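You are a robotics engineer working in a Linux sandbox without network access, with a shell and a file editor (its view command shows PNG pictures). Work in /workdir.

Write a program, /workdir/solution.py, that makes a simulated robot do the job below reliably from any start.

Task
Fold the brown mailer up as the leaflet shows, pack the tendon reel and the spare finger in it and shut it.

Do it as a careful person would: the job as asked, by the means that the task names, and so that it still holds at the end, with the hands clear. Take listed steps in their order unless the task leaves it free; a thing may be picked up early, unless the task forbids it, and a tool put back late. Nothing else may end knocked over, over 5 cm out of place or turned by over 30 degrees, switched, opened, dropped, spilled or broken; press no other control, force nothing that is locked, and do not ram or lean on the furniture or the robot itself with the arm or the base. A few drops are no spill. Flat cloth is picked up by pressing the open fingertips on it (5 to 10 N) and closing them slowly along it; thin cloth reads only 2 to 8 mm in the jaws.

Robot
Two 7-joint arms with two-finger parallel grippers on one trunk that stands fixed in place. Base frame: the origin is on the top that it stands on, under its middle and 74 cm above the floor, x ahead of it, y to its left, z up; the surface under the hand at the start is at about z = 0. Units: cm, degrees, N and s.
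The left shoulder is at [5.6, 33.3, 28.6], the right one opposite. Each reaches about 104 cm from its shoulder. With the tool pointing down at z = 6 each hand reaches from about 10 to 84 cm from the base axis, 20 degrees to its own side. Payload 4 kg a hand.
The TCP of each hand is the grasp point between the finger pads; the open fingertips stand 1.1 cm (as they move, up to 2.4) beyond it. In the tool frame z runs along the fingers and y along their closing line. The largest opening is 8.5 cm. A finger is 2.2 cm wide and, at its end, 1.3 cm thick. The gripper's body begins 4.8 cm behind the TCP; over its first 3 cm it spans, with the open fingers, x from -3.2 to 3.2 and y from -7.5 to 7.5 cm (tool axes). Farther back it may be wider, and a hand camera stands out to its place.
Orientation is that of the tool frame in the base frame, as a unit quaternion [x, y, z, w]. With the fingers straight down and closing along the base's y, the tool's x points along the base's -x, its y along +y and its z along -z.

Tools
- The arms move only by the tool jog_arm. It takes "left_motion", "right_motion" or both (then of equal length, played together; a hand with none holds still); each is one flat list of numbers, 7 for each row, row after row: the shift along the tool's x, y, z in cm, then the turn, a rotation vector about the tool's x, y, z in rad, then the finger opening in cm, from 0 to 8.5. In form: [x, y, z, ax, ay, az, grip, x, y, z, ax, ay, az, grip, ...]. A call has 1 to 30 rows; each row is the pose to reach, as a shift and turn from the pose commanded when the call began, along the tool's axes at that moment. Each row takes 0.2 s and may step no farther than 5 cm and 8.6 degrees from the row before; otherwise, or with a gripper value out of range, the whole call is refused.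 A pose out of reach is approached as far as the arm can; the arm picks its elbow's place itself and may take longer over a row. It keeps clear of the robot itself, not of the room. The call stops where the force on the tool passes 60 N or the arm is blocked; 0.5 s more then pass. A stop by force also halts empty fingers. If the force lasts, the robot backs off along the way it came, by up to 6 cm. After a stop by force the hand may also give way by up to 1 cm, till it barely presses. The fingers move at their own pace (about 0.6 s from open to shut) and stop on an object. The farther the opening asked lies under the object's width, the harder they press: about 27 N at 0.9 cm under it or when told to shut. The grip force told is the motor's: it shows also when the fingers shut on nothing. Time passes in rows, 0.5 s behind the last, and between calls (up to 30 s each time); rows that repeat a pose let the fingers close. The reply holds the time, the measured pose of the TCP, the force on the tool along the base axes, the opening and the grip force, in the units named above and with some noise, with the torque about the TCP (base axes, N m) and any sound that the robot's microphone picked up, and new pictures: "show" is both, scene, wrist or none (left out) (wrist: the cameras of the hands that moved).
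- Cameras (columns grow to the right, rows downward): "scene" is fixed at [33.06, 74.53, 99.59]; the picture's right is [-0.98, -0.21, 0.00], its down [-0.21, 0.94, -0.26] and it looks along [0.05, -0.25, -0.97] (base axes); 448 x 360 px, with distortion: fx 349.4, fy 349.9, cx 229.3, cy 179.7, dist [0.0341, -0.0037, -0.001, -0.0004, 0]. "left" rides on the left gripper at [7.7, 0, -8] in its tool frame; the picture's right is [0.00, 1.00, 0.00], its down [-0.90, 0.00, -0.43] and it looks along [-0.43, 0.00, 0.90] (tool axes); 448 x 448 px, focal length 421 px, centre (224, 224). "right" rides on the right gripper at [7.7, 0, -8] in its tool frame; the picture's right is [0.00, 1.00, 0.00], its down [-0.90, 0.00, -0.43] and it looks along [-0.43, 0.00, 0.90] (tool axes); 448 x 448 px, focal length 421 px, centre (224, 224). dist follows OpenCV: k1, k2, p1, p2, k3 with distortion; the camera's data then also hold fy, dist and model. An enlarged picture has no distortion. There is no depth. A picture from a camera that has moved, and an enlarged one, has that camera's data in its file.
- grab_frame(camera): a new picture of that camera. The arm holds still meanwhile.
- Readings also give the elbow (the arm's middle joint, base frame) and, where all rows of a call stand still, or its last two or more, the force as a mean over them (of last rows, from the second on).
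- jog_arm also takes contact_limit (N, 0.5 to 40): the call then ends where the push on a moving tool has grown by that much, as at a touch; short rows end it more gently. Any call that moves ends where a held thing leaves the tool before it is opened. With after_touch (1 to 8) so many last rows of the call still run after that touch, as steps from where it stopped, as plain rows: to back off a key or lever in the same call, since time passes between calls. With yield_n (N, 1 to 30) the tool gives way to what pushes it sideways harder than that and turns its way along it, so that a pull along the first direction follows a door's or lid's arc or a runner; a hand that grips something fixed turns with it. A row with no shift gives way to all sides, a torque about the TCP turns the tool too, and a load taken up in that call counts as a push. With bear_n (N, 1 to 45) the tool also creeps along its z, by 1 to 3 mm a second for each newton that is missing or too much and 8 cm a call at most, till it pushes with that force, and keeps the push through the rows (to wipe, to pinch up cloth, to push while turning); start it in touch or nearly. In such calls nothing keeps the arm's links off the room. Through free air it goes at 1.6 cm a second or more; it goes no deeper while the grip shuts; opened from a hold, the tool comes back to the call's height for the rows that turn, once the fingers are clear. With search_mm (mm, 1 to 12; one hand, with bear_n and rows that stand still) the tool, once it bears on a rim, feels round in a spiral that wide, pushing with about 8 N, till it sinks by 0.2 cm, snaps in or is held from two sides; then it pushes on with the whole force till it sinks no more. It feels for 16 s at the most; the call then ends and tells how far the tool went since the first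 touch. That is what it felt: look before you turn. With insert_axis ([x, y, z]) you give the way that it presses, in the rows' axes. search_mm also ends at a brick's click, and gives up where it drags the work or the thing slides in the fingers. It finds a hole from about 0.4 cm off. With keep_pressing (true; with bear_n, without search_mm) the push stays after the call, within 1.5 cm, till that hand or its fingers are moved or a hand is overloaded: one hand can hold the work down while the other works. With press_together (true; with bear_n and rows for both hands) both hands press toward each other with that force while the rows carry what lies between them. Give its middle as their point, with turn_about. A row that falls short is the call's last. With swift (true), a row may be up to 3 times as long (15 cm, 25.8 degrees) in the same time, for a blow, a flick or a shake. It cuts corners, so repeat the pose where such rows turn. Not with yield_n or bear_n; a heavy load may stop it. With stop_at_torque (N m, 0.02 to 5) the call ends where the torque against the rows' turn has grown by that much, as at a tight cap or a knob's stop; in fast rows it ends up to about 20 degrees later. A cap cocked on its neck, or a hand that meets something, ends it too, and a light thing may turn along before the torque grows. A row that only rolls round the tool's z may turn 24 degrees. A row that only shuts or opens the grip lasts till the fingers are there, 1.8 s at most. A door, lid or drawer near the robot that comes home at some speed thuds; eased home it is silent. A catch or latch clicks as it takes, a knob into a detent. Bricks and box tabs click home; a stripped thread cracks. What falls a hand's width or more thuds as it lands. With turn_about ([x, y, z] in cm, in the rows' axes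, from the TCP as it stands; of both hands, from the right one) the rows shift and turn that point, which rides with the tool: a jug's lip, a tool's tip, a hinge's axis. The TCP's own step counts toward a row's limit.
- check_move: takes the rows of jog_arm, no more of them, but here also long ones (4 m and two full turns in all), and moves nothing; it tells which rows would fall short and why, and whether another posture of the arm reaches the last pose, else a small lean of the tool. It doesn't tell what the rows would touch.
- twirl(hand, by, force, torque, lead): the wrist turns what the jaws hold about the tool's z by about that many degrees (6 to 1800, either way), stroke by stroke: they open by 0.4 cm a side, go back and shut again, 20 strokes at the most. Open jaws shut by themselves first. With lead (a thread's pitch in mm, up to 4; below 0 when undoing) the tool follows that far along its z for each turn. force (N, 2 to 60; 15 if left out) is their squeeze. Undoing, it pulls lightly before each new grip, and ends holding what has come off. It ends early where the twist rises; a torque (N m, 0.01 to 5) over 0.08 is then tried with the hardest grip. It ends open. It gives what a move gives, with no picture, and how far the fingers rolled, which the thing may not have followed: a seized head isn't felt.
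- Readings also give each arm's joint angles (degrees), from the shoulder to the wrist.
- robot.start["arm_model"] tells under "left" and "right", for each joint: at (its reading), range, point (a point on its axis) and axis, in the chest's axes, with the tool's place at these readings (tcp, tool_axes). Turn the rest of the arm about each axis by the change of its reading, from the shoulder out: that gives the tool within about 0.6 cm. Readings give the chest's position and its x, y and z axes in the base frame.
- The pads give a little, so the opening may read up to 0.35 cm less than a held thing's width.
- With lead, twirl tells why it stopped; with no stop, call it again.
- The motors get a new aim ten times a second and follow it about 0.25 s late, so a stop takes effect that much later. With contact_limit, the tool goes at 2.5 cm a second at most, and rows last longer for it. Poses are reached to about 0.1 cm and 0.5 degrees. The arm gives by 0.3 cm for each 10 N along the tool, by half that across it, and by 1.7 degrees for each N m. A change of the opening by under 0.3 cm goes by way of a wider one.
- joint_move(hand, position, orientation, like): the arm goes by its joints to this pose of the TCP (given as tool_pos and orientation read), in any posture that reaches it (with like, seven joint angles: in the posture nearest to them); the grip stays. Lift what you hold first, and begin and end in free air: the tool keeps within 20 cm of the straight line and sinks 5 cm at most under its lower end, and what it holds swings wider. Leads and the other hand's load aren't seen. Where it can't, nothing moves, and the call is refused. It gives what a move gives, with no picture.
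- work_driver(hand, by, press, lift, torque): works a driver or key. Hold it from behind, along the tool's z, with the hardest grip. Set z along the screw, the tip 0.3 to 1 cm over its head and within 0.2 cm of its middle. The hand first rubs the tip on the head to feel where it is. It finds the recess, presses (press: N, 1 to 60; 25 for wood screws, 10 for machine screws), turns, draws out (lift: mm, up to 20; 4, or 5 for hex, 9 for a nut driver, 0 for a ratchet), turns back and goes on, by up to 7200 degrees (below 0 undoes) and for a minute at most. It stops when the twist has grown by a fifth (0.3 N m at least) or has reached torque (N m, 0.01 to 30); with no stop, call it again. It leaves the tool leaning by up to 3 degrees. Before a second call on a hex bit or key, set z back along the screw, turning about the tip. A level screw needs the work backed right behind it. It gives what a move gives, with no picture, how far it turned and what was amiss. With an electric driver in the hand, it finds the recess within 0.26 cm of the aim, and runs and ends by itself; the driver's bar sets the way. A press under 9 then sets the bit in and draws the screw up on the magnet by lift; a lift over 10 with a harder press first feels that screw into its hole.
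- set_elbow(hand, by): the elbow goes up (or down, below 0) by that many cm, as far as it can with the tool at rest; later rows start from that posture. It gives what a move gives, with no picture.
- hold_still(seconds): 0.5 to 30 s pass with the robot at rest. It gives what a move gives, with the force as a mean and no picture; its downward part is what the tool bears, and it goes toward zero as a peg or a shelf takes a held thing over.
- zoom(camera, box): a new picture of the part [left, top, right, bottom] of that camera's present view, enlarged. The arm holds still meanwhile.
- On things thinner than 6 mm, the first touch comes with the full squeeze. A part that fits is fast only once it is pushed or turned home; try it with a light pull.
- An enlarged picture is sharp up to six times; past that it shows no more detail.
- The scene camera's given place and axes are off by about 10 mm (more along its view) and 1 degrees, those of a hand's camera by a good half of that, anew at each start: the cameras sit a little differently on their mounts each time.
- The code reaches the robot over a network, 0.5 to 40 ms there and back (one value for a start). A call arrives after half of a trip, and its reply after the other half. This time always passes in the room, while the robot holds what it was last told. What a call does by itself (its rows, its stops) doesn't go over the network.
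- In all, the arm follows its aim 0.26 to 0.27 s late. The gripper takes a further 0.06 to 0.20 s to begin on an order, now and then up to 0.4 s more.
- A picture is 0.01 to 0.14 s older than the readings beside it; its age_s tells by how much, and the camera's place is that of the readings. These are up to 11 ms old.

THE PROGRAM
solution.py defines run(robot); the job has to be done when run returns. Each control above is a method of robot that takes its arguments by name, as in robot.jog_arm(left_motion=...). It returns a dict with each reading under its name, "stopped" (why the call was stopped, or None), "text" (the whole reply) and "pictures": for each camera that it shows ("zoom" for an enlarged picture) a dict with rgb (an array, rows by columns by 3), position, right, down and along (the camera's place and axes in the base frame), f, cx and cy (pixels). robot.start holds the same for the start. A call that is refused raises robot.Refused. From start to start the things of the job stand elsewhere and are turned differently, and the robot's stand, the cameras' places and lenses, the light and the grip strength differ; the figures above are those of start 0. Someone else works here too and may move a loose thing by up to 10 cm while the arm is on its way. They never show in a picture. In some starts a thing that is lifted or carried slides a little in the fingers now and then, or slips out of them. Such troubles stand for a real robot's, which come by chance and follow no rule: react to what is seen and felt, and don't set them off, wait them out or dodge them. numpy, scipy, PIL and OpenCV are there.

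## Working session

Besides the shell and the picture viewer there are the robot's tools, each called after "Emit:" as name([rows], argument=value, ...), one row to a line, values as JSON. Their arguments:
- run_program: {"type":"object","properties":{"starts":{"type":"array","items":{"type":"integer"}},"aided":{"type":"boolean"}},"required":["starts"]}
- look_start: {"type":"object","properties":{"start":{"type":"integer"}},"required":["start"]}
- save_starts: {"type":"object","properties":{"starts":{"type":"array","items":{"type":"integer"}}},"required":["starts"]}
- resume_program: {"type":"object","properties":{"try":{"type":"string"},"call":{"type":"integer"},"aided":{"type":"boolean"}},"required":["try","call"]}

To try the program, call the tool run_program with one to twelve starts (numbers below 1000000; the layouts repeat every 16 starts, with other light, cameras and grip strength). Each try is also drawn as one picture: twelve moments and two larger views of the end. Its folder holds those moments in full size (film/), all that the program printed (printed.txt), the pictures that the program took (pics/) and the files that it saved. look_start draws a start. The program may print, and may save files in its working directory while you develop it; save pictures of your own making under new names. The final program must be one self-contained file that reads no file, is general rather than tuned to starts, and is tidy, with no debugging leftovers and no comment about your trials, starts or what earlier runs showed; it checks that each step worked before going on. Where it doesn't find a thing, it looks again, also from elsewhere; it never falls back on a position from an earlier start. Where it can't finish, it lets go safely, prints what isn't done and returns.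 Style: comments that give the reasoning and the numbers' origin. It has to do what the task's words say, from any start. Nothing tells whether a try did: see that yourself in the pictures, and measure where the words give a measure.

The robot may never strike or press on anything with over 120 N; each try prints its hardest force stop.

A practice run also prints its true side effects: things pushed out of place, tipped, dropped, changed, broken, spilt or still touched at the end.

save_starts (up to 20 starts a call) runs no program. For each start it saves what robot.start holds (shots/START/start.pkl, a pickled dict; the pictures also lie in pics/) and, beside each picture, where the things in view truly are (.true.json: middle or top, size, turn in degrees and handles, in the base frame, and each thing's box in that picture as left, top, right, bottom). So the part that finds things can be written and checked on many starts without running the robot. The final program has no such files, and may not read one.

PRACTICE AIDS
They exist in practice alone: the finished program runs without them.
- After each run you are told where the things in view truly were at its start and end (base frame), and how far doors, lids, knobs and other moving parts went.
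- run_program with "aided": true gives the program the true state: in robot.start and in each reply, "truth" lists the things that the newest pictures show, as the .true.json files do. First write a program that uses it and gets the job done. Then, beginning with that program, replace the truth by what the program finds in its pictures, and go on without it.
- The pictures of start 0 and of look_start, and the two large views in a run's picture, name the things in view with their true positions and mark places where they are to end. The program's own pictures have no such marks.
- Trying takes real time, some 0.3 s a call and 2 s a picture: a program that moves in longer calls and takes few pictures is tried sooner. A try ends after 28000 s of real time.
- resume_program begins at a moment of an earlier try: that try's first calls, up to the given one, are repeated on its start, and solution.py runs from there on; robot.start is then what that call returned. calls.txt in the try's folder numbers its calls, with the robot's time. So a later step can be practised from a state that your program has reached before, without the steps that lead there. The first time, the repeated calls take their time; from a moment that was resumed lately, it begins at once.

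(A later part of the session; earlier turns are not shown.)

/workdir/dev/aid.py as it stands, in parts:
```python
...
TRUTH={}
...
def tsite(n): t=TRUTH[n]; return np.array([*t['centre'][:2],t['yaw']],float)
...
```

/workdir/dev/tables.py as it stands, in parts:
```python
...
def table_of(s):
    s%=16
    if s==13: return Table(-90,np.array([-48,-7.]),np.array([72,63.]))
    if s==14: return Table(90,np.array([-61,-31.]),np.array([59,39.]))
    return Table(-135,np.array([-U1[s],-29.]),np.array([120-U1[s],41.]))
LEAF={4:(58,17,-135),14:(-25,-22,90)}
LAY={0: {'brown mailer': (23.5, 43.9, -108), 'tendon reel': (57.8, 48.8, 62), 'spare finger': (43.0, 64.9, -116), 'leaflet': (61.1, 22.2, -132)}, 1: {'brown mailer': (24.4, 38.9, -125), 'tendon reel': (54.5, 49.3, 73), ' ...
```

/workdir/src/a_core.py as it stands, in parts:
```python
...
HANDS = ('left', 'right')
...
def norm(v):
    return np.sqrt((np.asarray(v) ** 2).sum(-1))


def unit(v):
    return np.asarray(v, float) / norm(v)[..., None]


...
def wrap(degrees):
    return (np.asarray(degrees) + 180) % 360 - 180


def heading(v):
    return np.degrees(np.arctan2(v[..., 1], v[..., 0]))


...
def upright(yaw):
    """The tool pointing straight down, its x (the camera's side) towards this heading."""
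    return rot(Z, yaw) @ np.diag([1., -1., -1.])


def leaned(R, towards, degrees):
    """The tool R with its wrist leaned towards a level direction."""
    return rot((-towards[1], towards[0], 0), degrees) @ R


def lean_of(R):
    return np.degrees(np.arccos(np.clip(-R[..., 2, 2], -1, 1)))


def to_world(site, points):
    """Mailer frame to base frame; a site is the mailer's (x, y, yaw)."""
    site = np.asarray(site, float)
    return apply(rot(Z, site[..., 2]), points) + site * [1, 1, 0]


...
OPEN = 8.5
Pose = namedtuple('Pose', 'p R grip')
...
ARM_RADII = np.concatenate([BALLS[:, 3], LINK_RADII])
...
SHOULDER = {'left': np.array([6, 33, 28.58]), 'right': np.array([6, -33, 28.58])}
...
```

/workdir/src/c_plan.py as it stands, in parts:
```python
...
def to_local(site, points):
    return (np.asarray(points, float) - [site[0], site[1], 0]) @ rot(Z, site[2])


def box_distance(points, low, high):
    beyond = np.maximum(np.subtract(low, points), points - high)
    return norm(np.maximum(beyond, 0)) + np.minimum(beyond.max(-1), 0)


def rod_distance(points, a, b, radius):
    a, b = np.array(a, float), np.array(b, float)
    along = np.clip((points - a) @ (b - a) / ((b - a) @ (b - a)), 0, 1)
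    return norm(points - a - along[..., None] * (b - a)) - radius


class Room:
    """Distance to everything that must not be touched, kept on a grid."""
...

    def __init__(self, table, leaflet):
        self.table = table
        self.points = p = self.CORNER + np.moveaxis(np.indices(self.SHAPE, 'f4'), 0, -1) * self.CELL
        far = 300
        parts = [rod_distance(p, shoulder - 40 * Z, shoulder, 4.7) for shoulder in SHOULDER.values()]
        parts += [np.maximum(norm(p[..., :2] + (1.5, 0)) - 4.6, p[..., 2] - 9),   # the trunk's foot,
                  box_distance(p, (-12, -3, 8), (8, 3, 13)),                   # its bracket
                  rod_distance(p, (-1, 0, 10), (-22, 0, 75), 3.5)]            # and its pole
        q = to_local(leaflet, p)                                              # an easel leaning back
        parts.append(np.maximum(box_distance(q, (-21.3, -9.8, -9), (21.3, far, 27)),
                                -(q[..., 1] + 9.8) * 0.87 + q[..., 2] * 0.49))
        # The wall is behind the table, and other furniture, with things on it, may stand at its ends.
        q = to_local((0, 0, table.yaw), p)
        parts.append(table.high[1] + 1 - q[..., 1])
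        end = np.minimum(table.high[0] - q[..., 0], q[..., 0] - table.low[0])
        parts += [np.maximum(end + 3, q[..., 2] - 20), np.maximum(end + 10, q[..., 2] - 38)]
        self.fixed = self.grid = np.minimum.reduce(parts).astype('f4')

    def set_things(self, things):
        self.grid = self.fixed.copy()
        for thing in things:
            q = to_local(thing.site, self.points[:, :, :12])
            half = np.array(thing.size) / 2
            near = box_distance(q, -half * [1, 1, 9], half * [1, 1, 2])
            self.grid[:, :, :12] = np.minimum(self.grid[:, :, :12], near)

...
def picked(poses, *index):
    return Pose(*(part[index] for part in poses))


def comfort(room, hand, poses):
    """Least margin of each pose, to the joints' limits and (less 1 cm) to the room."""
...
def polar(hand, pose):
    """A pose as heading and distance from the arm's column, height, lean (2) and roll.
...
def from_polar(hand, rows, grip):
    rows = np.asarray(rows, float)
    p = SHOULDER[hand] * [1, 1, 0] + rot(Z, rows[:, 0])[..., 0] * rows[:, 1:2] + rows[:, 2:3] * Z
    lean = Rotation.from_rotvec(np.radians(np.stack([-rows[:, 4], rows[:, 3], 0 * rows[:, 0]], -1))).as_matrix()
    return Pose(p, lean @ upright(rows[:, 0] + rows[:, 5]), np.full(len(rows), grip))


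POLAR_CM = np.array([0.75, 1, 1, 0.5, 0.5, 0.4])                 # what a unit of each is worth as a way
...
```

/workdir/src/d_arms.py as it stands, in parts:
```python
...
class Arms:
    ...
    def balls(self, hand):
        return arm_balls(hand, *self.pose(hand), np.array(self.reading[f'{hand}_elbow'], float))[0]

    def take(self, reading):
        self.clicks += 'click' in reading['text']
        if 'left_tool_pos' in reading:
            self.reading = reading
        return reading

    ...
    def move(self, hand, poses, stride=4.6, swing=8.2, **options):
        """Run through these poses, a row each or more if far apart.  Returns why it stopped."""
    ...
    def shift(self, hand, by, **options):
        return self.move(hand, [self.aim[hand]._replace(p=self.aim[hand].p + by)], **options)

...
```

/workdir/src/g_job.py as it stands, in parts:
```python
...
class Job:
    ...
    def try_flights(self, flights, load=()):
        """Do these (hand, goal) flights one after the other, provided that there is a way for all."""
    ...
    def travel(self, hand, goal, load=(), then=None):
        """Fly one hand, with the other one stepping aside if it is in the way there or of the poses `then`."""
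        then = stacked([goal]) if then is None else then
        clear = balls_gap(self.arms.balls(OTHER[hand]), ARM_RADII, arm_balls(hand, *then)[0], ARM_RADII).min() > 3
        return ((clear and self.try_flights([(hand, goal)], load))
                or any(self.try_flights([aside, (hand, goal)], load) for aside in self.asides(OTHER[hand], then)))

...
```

View /workdir/v/a.png

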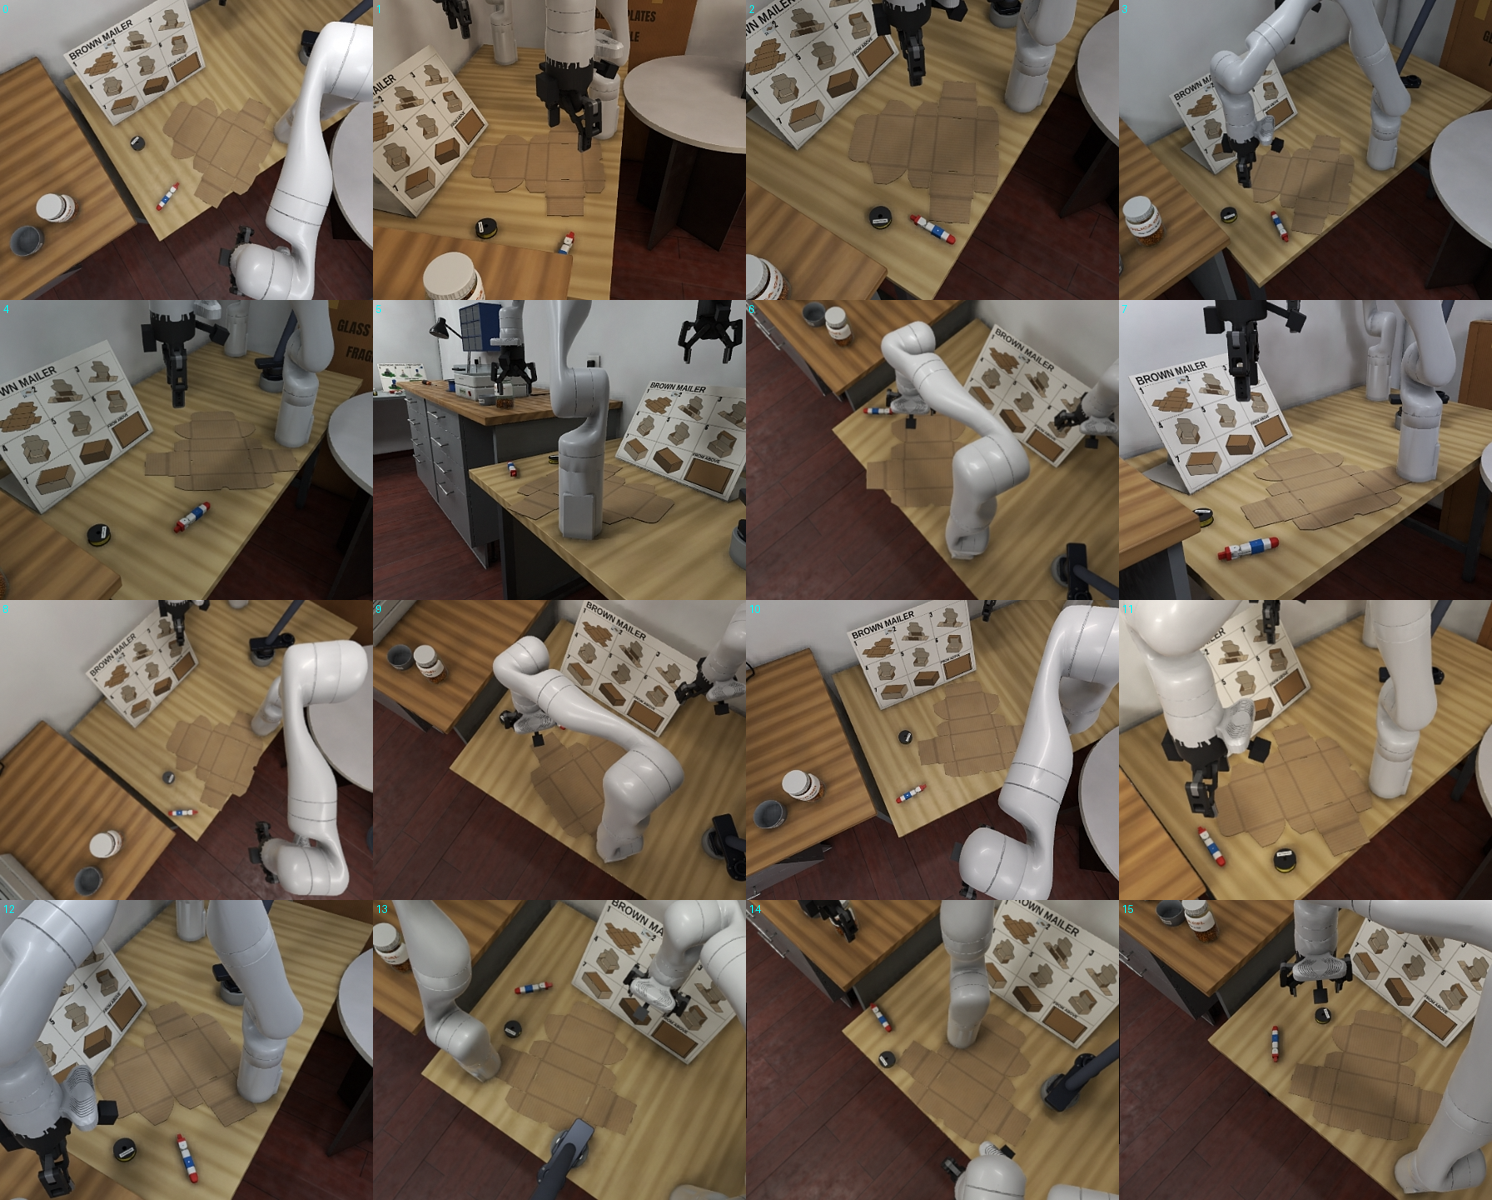

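View /workdir/v/b.png

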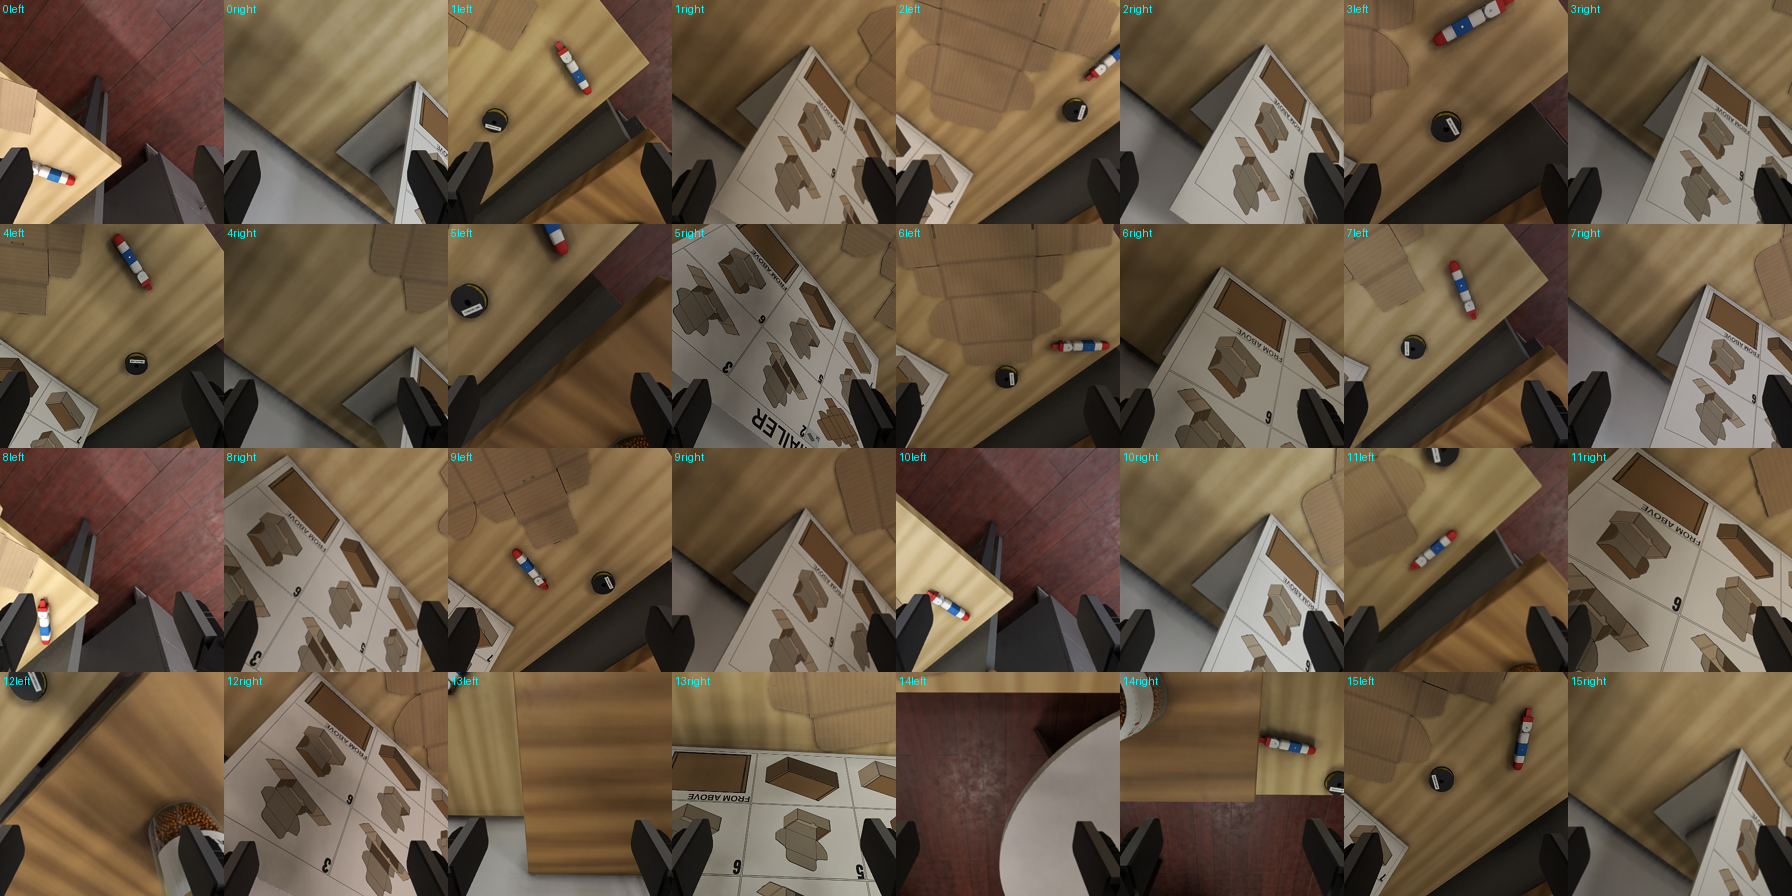

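```bash
cd /workdir && python - <<'EOF'
import pickle,numpy as np
from scipy.spatial.transform import Rotation as R
np.set_printoptions(precision=2,suppress=True,linewidth=200)
for s in range(16):
    d=pickle.load(open(f'shots/{s}/start.pkl','rb')); out=f'{s} '
    for h in('left','right'):
        p=d['pictures'][h]; M=R.from_quat(d[h+'_orientation']).as_matrix()
        out+=f"{h[0]} {np.round(d[h+'_tool_pos'])} cam{(np.array(p['position'])-d[h+'_tool_pos'])@M} al{np.array(p['along'])@M} f{p['f']:.0f} {p.get('model','')} "
    p=d['pictures']['scene']; print(out,'| scene',p['rgb'].shape,round(p['f']),p.get('model'),p.get('dist'))
print(d['pictures']['left'].keys(),d['pictures']['scene'].keys())
EOF
python - <<'EOF'
import json,glob
for s in (13,14):
    T={}
    for f in glob.glob(f'/workdir/shots/{s}/pics/*.true.json'):
        j=json.load(open(f))
        for t in (j if isinstance(j,list) else j['things']): T[t['name']]=t
    for n in('tendon reel','spare finger','leaflet','brown mailer'): print(s,{k:v for k,v in T.get(n,{}).items() if k!='box'})
EOF
```

```text
0 l [21. 78. 26.] cam[ 7.72 -0.08 -8.03] al[-0.43 -0.    0.9 ] f421  r [38.  0. 25.] cam[ 7.67  0.07 -7.97] al[-0.43  0.    0.9 ] f421   | scene (360, 448, 3) 349 radial [ 0.03 -0.   -0.   -0.    0.  ]
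1 l [41. 63. 31.] cam[ 7.68 -0.09 -8.08] al[-0.43  0.    0.9 ] f421  r [37.  4. 31.] cam[ 7.73  0.1  -7.95] al[-0.43  0.    0.9 ] f421   | scene (360, 448, 3) 433 radial [ 0.03 -0.   -0.   -0.    0.  ]
2 l [38. 45. 33.] cam[ 7.74 -0.05 -8.01] al[-0.43 -0.    0.9 ] f421  r [38.  2. 32.] cam[ 7.72  0.07 -7.96] al[-0.43 -0.    0.9 ] f421   | scene (360, 448, 3) 484 radial [ 0.03 -0.   -0.   -0.    0.  ]
3 l [45. 60. 24.] cam[ 7.76 -0.03 -8.06] al[-0.43 -0.    0.9 ] f421  r [37.  5. 33.] cam[ 7.61  0.04 -7.96] al[-0.43 -0.    0.9 ] f421   | scene (360, 448, 3) 484 radial [ 0.03 -0.   -0.   -0.    0.  ]
4 l [43. 56. 33.] cam[ 7.77 -0.1  -8.05] al[-0.43 -0.    0.9 ] f421  r [37.  7. 26.] cam[ 7.63  0.06 -7.94] al[-0.43 -0.    0.9 ] f421   | scene (360, 448, 3) 431 radial [ 0.03 -0.   -0.   -0.    0.  ]
5 l [46. 59. 24.] cam[ 7.69 -0.08 -8.02] al[-0.43  0.    0.9 ] f421  r [37.  4. 34.] cam[ 7.73  0.1  -7.96] al[-0.43 -0.    0.9 ] f421   | scene (360, 448, 3) 374 radial [ 0.03 -0.   -0.   -0.    0.  ]
6 l [38. 49. 32.] cam[ 7.68  0.08 -8.05] al[-0.43 -0.    0.9 ] f421  r [37.  3. 25.] cam[ 7.68 -0.07 -7.96] al[-0.43 -0.    0.9 ] f421   | scene (360, 448, 3) 484 radial [ 0.03 -0.   -0.   -0.    0.  ]
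7 l [43. 62. 32.] cam[ 7.77  0.   -8.04] al[-0.43 -0.    0.9 ] f421  r [37.  4. 33.] cam[ 7.62  0.02 -7.95] al[-0.43 -0.    0.9 ] f421   | scene (360, 448, 3) 484 radial [ 0.03 -0.   -0.   -0.    0.  ]
8 l [21. 78. 25.] cam[ 7.48 -0.1  -7.66] al[-0.43 -0.    0.9 ] f421  r [37.  7. 31.] cam[ 7.77  0.06 -7.98] al[-0.43  0.    0.9 ] f421   | scene (360, 448, 3) 300 radial [ 0.03 -0.   -0.   -0.    0.  ]
9 l [38. 48. 34.] cam[ 7.72 -0.07 -8.03] al[-0.43  0.    0.9 ] f421  r [37.  4. 31.] cam[ 7.66  0.05 -7.97] al[-0.43  0.    0.9 ] f421   | scene (360, 448, 3) 484 radial [ 0.03 -0.   -0.   -0.    0.  ]
10 l [21. 78. 31.] cam[ 7.58 -0.05 -8.04] al[-0.43 -0.    0.9 ] f421  r [38.  3. 26.] cam[ 7.78 -0.03 -7.93] al[-0.43  0.    0.9 ] f421   | scene (360, 448, 3) 338 radial [ 0.03 -0.   -0.   -0.    0.  ]
11 l [40. 58. 29.] cam[ 7.75  0.07 -8.05] al[-0.43  0.    0.9 ] f421  r [38.  2. 25.] cam[ 7.61 -0.04 -7.94] al[-0.43  0.    0.9 ] f421   | scene (360, 448, 3) 469 radial [ 0.03 -0.   -0.   -0.    0.  ]
12 l [48. 53. 27.] cam[ 7.6  -0.01 -8.05] al[-0.43  0.    0.9 ] f421  r [38.  1. 31.] cam[ 7.77 -0.02 -7.95] al[-0.43  0.    0.9 ] f421   | scene (360, 448, 3) 484 radial [ 0.03 -0.   -0.   -0.    0.  ]
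13 l [42. 54. 33.] cam[ 7.61 -0.08 -8.04] al[-0.43 -0.    0.9 ] f421  r [37.  3. 24.] cam[ 7.79  0.06 -7.95] al[-0.43 -0.    0.9 ] f421   | scene (360, 448, 3) 435 radial [ 0.03 -0.   -0.   -0.    0.  ]
14 l [37. -4. 24.] cam[ 7.76  0.06 -8.02] al[-0.43 -0.    0.9 ] f421  r [ 17. -66.  32.] cam[ 7.63  0.   -7.93] al[-0.43  0.    0.9 ] f421   | scene (360, 448, 3) 402 radial [ 0.03 -0.   -0.   -0.    0.  ]
15 l [44. 54. 32.] cam[ 7.72 -0.07 -8.05] al[-0.43 -0.    0.9 ] f421  r [37.  6. 26.] cam[ 7.66  0.09 -7.93] al[-0.43 -0.    0.9 ] f421   | scene (360, 448, 3) 419 radial [ 0.03 -0.   -0.   -0.    0.  ]
dict_keys(['position', 'right', 'down', 'along', 'f', 'cx', 'cy', 'age_s', 'rgb']) dict_keys(['position', 'right', 'down', 'along', 'f', 'cx', 'cy', 'fy', 'dist', 'model', 'age_s', 'rgb'])
13 {'name': 'tendon reel', 'centre': [18.9, 32.5, 0.9], 'size': [5.0, 5.0, 1.7], 'yaw': -85.0, 'tilt': 0, 'foot_top_z': [0.0, 1.7]}
13 {'name': 'spare finger', 'centre': [33.0, 35.0, 1.0], 'size': [11.5, 1.8, 1.9], 'yaw': -45.0, 'tilt': 0, 'foot_top_z': [0.0, 1.9]}
13 {'name': 'leaflet', 'centre': [49.2, 5.1, 13.3], 'size': [42.0, 19.3, 26.5], 'yaw': -93.0, 'tilt': 0, 'foot_top_z': [0.0, 26.5]}
13 {'name': 'brown mailer', 'centre': [12.5, 10.9, 0.1], 'size': [17.4, 10.2, 0.2], 'yaw': -80.0, 'tilt': 0, 'foot_top_z': [0.0, 0.3]}
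14 {'name': 'tendon reel', 'centre': [28.0, -43.8, 0.9], 'size': [5.0, 5.0, 1.7], 'yaw': 81.0, 'tilt': 0, 'foot_top_z': [0.0, 1.7]}
14 {'name': 'spare finger', 'centre': [19.8, -55.6, 1.0], 'size': [11.5, 1.8, 1.9], 'yaw': -101.0, 'tilt': 0, 'foot_top_z': [0.0, 1.9]}
14 {}
14 {'name': 'brown mailer', 'centre': [19.0, -21.0, 0.1], 'size': [17.4, 10.2, 0.2], 'yaw': 99.0, 'tilt': 0, 'foot_top_z': [0.0, 0.3]}
```

```bash
cd /workdir && cat > src/e_views.py <<'EOF'

# ---------------------------------------------------------------------------- pictures

CAMERA_AT = np.array([7.7, 0, -8])                               # a hand's camera, in the tool frame
CAMERA_AXES = np.array([[0, 1, 0], [-0.903, 0, -0.43], [-0.43, 0, 0.903]]).T
COLUMNS = np.array([(*shoulder[:2], z, 5.0) for shoulder in SHOULDER.values() for z in range(2, 33, 5)]
                   + [(-1.5, 0, 3, 5.5), (-7, 0, 10.5, 4.5), (-1, 0, 10.5, 4.5), (5, 0, 10.5, 4.5)]
                   + [(-1 - 21 * share, 0, 10 + 65 * share, 3.8) for share in np.linspace(0, 1, 15)])


class Camera:
    """A pinhole camera among balls (x, y, z, radius) that hide things from it."""

    def __init__(self, p, R, balls, f=421., centre=(224, 224), size=(448, 448)):
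        self.p, self.R, self.f, self.centre, self.size = np.array(p, float), np.array(R, float), f, np.array(centre) - 0.5, np.array(size)
        self.balls = balls[norm(balls[:, :3] - self.p) > balls[:, 3] + 1.5]
        self.error = np.zeros(6)          # of its mount: shift in cm and turn in degrees, along its own axes

    def placed(self, error=None):
        error = self.error if error is None else error
        return self.p + self.R @ error[:3], self.R @ Rotation.from_rotvec(np.radians(error[3:])).as_matrix()

    def pixels(self, points, error=None):
        p, R = self.placed(error)
        q = (points - p) @ R
        return q[..., :2] / np.maximum(q[..., 2:], 0.01) * self.f + self.centre

    def on_level(self, pixels, z):
        """Where the rays through these pixels meet the level z."""
        p, R = self.placed()
        rays = np.insert((pixels - self.centre) / self.f, 2, 1, -1) @ R.T
        return p + rays * (z - p[2]) / np.minimum(rays[..., 2:], -1e-3)

    def sees(self, points, border=6):
        """Which points are in the picture and not behind the robot."""
        pixels = self.pixels(points)
        seen = ((pixels > border) & (pixels < self.size - 1 - border)).all(-1)
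        rays, centres = points[seen] - self.p, self.balls[:, :3] - self.p
        along = np.clip(unit(rays) @ centres.T, 0, norm(rays)[:, None])
        missed = (centres ** 2).sum(-1) - 2 * along * (unit(rays) @ centres.T) + along ** 2
        seen[seen] = (missed > (self.balls[:, 3] + 0.5) ** 2).all(-1)
        return seen


def robot_balls(*arms):
    return np.concatenate([COLUMNS] + [np.column_stack([balls, ARM_RADII]) for balls in arms])


def hand_camera(pose, balls):
    return Camera(pose.p + pose.R @ CAMERA_AT, pose.R @ CAMERA_AXES, balls)


def looking_poses(target, distance):
    """Open hands all round whose camera has the target a little above the middle of its picture."""
    R = np.array([leaned(upright(yaw), upright(yaw)[:, 0], lean) for yaw in range(0, 360, 20) for lean in (-20, 0, 20)])
    ray = unit(CAMERA_AXES @ (0, -0.08, 1))
    return Pose(target - R @ (CAMERA_AT + ray * distance), R, np.full(len(R), OPEN))
EOF
python - <<'EOF'
p='/workdir/src/c_plan.py'; s=open(p).read()
a=s.index("    def __init__(self, table, leaflet):"); b=s.index("    def set_things")
s=s[:a]+'''    def __init__(self, table=None, leaflet=None):
        self.table, self.leaflet = table, leaflet
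        self.points = p = self.CORNER + np.moveaxis(np.indices(self.SHAPE, 'f4'), 0, -1) * self.CELL
        parts = [rod_distance(p, shoulder - 40 * Z, shoulder, 4.7) for shoulder in SHOULDER.values()]
        parts += [np.maximum(norm(p[..., :2] + (1.5, 0)) - 4.6, p[..., 2] - 9),   # the trunk's foot,
                  box_distance(p, (-12, -3, 8), (8, 3, 13)),                   # its bracket
                  rod_distance(p, (-1, 0, 10), (-22, 0, 75), 3.5)]            # and its pole
        if leaflet is not None:                                               # an easel leaning back
            q = to_local(leaflet, p)
            parts.append(np.maximum(box_distance(q, (-21.3, -9.8, -9), (21.3, 300, 27)),
                                    -(q[..., 1] + 9.8) * 0.87 + q[..., 2] * 0.49))
        if table is not None:
            # The wall is behind the table, and other furniture, with things on it, may stand at its ends.
            q = to_local((0, 0, table.yaw), p)
            end = np.minimum(table.high[0] - q[..., 0], q[..., 0] - table.low[0])
            parts += [table.high[1] + 1 - q[..., 1], np.maximum(end + 3, q[..., 2] - 20), np.maximum(end + 10, q[..., 2] - 38)]
        self.fixed = self.grid = np.minimum.reduce(parts).astype('f4')

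'''+s[b:]
open(p,'w').write(s)
EOF
sed -i 's/src\/\[a-d\]_\*.py src\/g_\*.py/src\/[a-e]_*.py src\/g_*.py/' build
cat > dev/m8.py <<'EOF'
def run(robot):
    job=Job(robot); arms=job.arms; job.room=Room(); out=[]; t0=time.time()
    def grab(cam,tag):
        r=arms.take(robot.grab_frame(camera=cam)); out.append(dict(tag=tag,cam=cam,pic=r['pictures'][cam],balls=robot_balls(*map(arms.balls,HANDS)),truth=dict(TRUTH),t=r['t']))
    for cam in('scene','left','right'): out.append(dict(tag='start',cam=cam,pic=robot.start['pictures'][cam],balls=robot_balls(*map(arms.balls,HANDS)),truth=dict(TRUTH)))
    centre=np.mean([[SHOULDER[h],arms.pose(h).p] for h in HANDS],(0,1))
    rows={}
    for h in HANDS:
        pose=arms.pose(h); row=polar(h,pose._replace(p=pose.p+10*unit((centre-pose.p)*[1,1,0])))
        row[1:5]=np.clip(row[1],28,44),44,0,0; rows[h]=row
        arms.shift(h,Z*(38-pose.p[2])); print(h,row,job.try_flights([(h,picked(from_polar(h,[row],OPEN),0))]))
    grab('scene','up')
    for h in HANDS:
        rolls=np.arange(-150,151,60)*(-1 if rows[h][5]>0 else 1); now=rows[h][5]
        for roll in rolls:
            way=[np.r_[rows[h][:5],r] for r in np.linspace(now,roll,int(abs(roll-now)/23)+2)[1:]]
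            print(arms.move(h,[Pose(*p) for p in zip(*from_polar(h,way,OPEN))],swing=23.5),end=' '); now=roll; grab(h,'ring')
    print('t',arms.reading['t'],time.time()-t0)
    layout=min(LAY,key=lambda k:norm(LAY[k]['brown mailer']-tsite('brown mailer')))
    job.room=Room(table_of(layout),tsite('leaflet') if 'leaflet' in TRUTH else LEAF[layout]); job.site=tsite('brown mailer')
    def look(h,target,dist,tag,avoid=()):
        P=looking_poses(target,dist); c=comfort(job.room,h,P)
        cost=np.array([norm((polar(h,picked(P,k))-polar(h,arms.pose(h)))*POLAR_CM) for k in range(len(c))])+lean_of(P.R)
        for a in avoid: cost-=np.minimum(abs(wrap(heading(P.R[:,:,0])-a)),110)
        for k in np.argsort(cost):
            if c[k]>1 and job.travel(h,picked(P,k)): grab(h,tag); return heading(P.R[k][:,0])
    h=min(HANDS,key=lambda h:norm(SHOULDER[h][:2]-job.site[:2])); seen=[]
    for _ in range(3): seen.append(look(h,to_world(job.site,[0,7,0]),48,'blank',seen))
    for n in('tendon reel','spare finger'): print(n,look(h,np.array(TRUTH[n]['centre']),26,n),tsite(n))
    pickle.dump(out,open('views.pkl','wb')); print('t',arms.reading['t'],time.time()-t0)
EOF
./build dev/m8.py
```

```text
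(no output)
```

Emit:
run_program(starts=[14], aided=true)

```text
start 14: the program crashed; ended at 6 s after 5 calls; force stops 0; side effects: none; picture: runs/061_start14/film.png
truly, at the start (base frame, cm): brown mailer middle [19.0, -21.0, 0.1], turned 99.0 degrees; tendon reel middle [28.0, -43.8, 0.9], turned 81.0 degrees; brown mailer inside top [18.6, -21.1, 0.3], turned 99.0 degrees; spare finger middle [19.8, -55.6, 1.0], turned -101.0 degrees; lid middle [10.0, -77.0, 27.4], turned 90.0 degrees; silica gel jar middle [10.0, -77.0, 21.9], turned 90.0 degrees; desiccant pot middle [12.0, -89.0, 17.8], turned 90.0 degrees; brown mailer right front ear middle [25.3, -9.2, 0.1], turned to -0.0 degrees (shut 90.0, open 0.0); brown mailer front wall middle [27.1, -19.7, 0.1], turned to 0.0 degrees (shut 90.0, open 0.0); brown mailer right wall top middle [16.7, -6.1, 0.1], turned to -0.0 degrees (shut 90.0, open 0.0); brown mailer right outer wall middle [17.2, -9.4, 0.1], turned to -0.0 degrees (shut 90.0, open 0.0); brown mailer right inner wall middle [16.2, -2.9, 0.1], turned to -0.0 degrees (shut 90.0, open 0.0); brown mailer left front ear middle [28.6, -30.3, 0.1], turned to -0.0 degrees (shut 90.0, open 0.0); brown mailer right back ear middle [9.5, -11.7, 0.1], turned to 0.0 degrees (shut 90.0, open 0.0); brown mailer back wall middle [11.0, -22.3, 0.1], turned to -0.0 degrees (shut 90.0, open 0.0); brown mailer left outer wall middle [20.9, -32.6, 0.1], turned to -0.0 degrees (shut 90.0, open 0.0)
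truly, at the end (base frame, cm): brown mailer middle [19.0, -21.0, 0.1], turned 99.0 degrees; tendon reel middle [28.0, -43.8, 0.9], turned 81.0 degrees; brown mailer inside top [18.6, -21.1, 0.3], turned 99.0 degrees; spare finger middle [19.8, -55.6, 1.0], turned -101.0 degrees; lid middle [10.0, -77.0, 27.4], turned 90.0 degrees; silica gel jar middle [10.0, -77.0, 21.9], turned 90.0 degrees; desiccant pot middle [12.0, -89.0, 17.8], turned 90.0 degrees; brown mailer right front ear middle [25.3, -9.2, 0.1], turned to -0.0 degrees (shut 90.0, open 0.0)
truly, parts that move: brown mailer right front ear turns from 90 (shut) to 0 (open) degrees: -0 at the start, -0 to -0 on the way, -0 at the end; brown mailer front wall turns from 90 (shut) to 0 (open) degrees: 0 at the start, 0 to 0 on the way, 0 at the end; brown mailer right wall top turns from 90 (shut) to 0 (open) degrees: -0 at the start, -0 to -0 on the way, -0 at the end; brown mailer right outer wall turns from 90 (shut) to 0 (open) degrees: -0 at the start, -0 to -0 on the way, -0 at the end; brown mailer right inner wall turns from 90 (shut) to 0 (open) degrees: -0 at the start, -0 to -0 on the way, -0 at the end; brown mailer left front ear turns from 90 (shut) to 0 (open) degrees: -0 at the start, -0 to -0 on the way, -0 at the end; brown mailer right back ear turns from 90 (shut) to 0 (open) degrees: 0 at the start, 0 to 0 on the way, 0 at the end; brown mailer back wall turns from 90 (shut) to 0 (open) degrees: -0 at the start, -0 to -0 on the way, -0 at the end
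left [ -61.32   44.     44.      0.      0.   -118.57] True
right [ -64.98   28.     44.      0.      0.   -115.02] True
Traceback (most recent call last):
  File "solution.py", line 1694, in run
    grab('scene','up')
    ~~~~^^^^^^^^^^^^^^
  File "solution.py", line 1686, in grab
    r=arms.take(robot.grab_frame(camera=cam)); out.append(dict(tag=tag,cam=cam,pic=r['pictures'][cam],balls=robot_balls(*map(arms.balls,HANDS)),truth=dict(TRUTH),t=r['t']))
                                                                                                                                                                    ~^^^^^
KeyError: 't'
```

```bash
cd /workdir && ls && wc -l src/*.py dev/*.py && cat dev/m8.py && cat build
```

```text
__pycache__
build
dev
geo.py
mk
ortho.py
pics
rs
runs
sheet
shots
solution.py
src
start0
t.py
tab.py
v
   290 src/a_core.py
   516 src/b_strokes.py
   340 src/c_plan.py
    99 src/d_arms.py
    57 src/e_views.py
   291 src/g_job.py
    79 dev/aid.py
    18 dev/diag.py
    19 dev/e1.py
    19 dev/e2.py
    35 dev/e3.py
    12 dev/e4.py
    23 dev/e5.py
    16 dev/e6.py
    20 dev/gm.py
    11 dev/kin.py
     7 dev/lay.py
   122 dev/lib0.py
    15 dev/m1.py
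    12 dev/m2.py
    27 dev/m3.py
    24 dev/m4.py
    24 dev/m5.py
     5 dev/m6.py
     5 dev/m7.py
    30 dev/m8.py
    24 dev/off.py
    17 dev/opt_ear.py
    13 dev/rect.py
     2 dev/state.py
    10 dev/tables.py
  2182 total
def run(robot):
    job=Job(robot); arms=job.arms; job.room=Room(); out=[]; t0=time.time()
    def grab(cam,tag):
        r=arms.take(robot.grab_frame(camera=cam)); out.append(dict(tag=tag,cam=cam,pic=r['pictures'][cam],balls=robot_balls(*map(arms.balls,HANDS)),truth=dict(TRUTH),t=r['t']))
    for cam in('scene','left','right'): out.append(dict(tag='start',cam=cam,pic=robot.start['pictures'][cam],balls=robot_balls(*map(arms.balls,HANDS)),truth=dict(TRUTH)))
    centre=np.mean([[SHOULDER[h],arms.pose(h).p] for h in HANDS],(0,1))
    rows={}
    for h in HANDS:
        pose=arms.pose(h); row=polar(h,pose._replace(p=pose.p+10*unit((centre-pose.p)*[1,1,0])))
        row[1:5]=np.clip(row[1],28,44),44,0,0; rows[h]=row
        arms.shift(h,Z*(38-pose.p[2])); print(h,row,job.try_flights([(h,picked(from_polar(h,[row],OPEN),0))]))
    grab('scene','up')
    for h in HANDS:
        rolls=np.arange(-150,151,60)*(-1 if rows[h][5]>0 else 1); now=rows[h][5]
        for roll in rolls:
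            way=[np.r_[rows[h][:5],r] for r in np.linspace(now,roll,int(abs(roll-now)/23)+2)[1:]]
            print(arms.move(h,[Pose(*p) for p in zip(*from_polar(h,way,OPEN))],swing=23.5),end=' '); now=roll; grab(h,'ring')
    print('t',arms.reading['t'],time.time()-t0)
    layout=min(LAY,key=lambda k:norm(LAY[k]['brown mailer']-tsite('brown mailer')))
    job.room=Room(table_of(layout),tsite('leaflet') if 'leaflet' in TRUTH else LEAF[layout]); job.site=tsite('brown mailer')
    def look(h,target,dist,tag,avoid=()):
        P=looking_poses(target,dist); c=comfort(job.room,h,P)
        cost=np.array([norm((polar(h,picked(P,k))-polar(h,arms.pose(h)))*POLAR_CM) for k in range(len(c))])+lean_of(P.R)
        for a in avoid: cost-=np.minimum(abs(wrap(heading(P.R[:,:,0])-a)),110)
        for k in np.argsort(cost):
            if c[k]>1 and job.travel(h,picked(P,k)): grab(h,tag); return heading(P.R[k][:,0])
    h=min(HANDS,key=lambda h:norm(SHOULDER[h][:2]-job.site[:2])); seen=[]
    for _ in range(3): seen.append(look(h,to_world(job.site,[0,7,0]),48,'blank',seen))
    for n in('tendon reel','spare finger'): print(n,look(h,np.array(TRUTH[n]['centre']),26,n),tsite(n))
    pickle.dump(out,open('views.pkl','wb')); print('t',arms.reading['t'],time.time()-t0)
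#!/bin/sh
# ./build main.py : src parts + development stand-ins + a main
cat src/[a-e]_*.py src/g_*.py dev/tables.py dev/aid.py "$@" > solution.py; python -m py_compile solution.py
```

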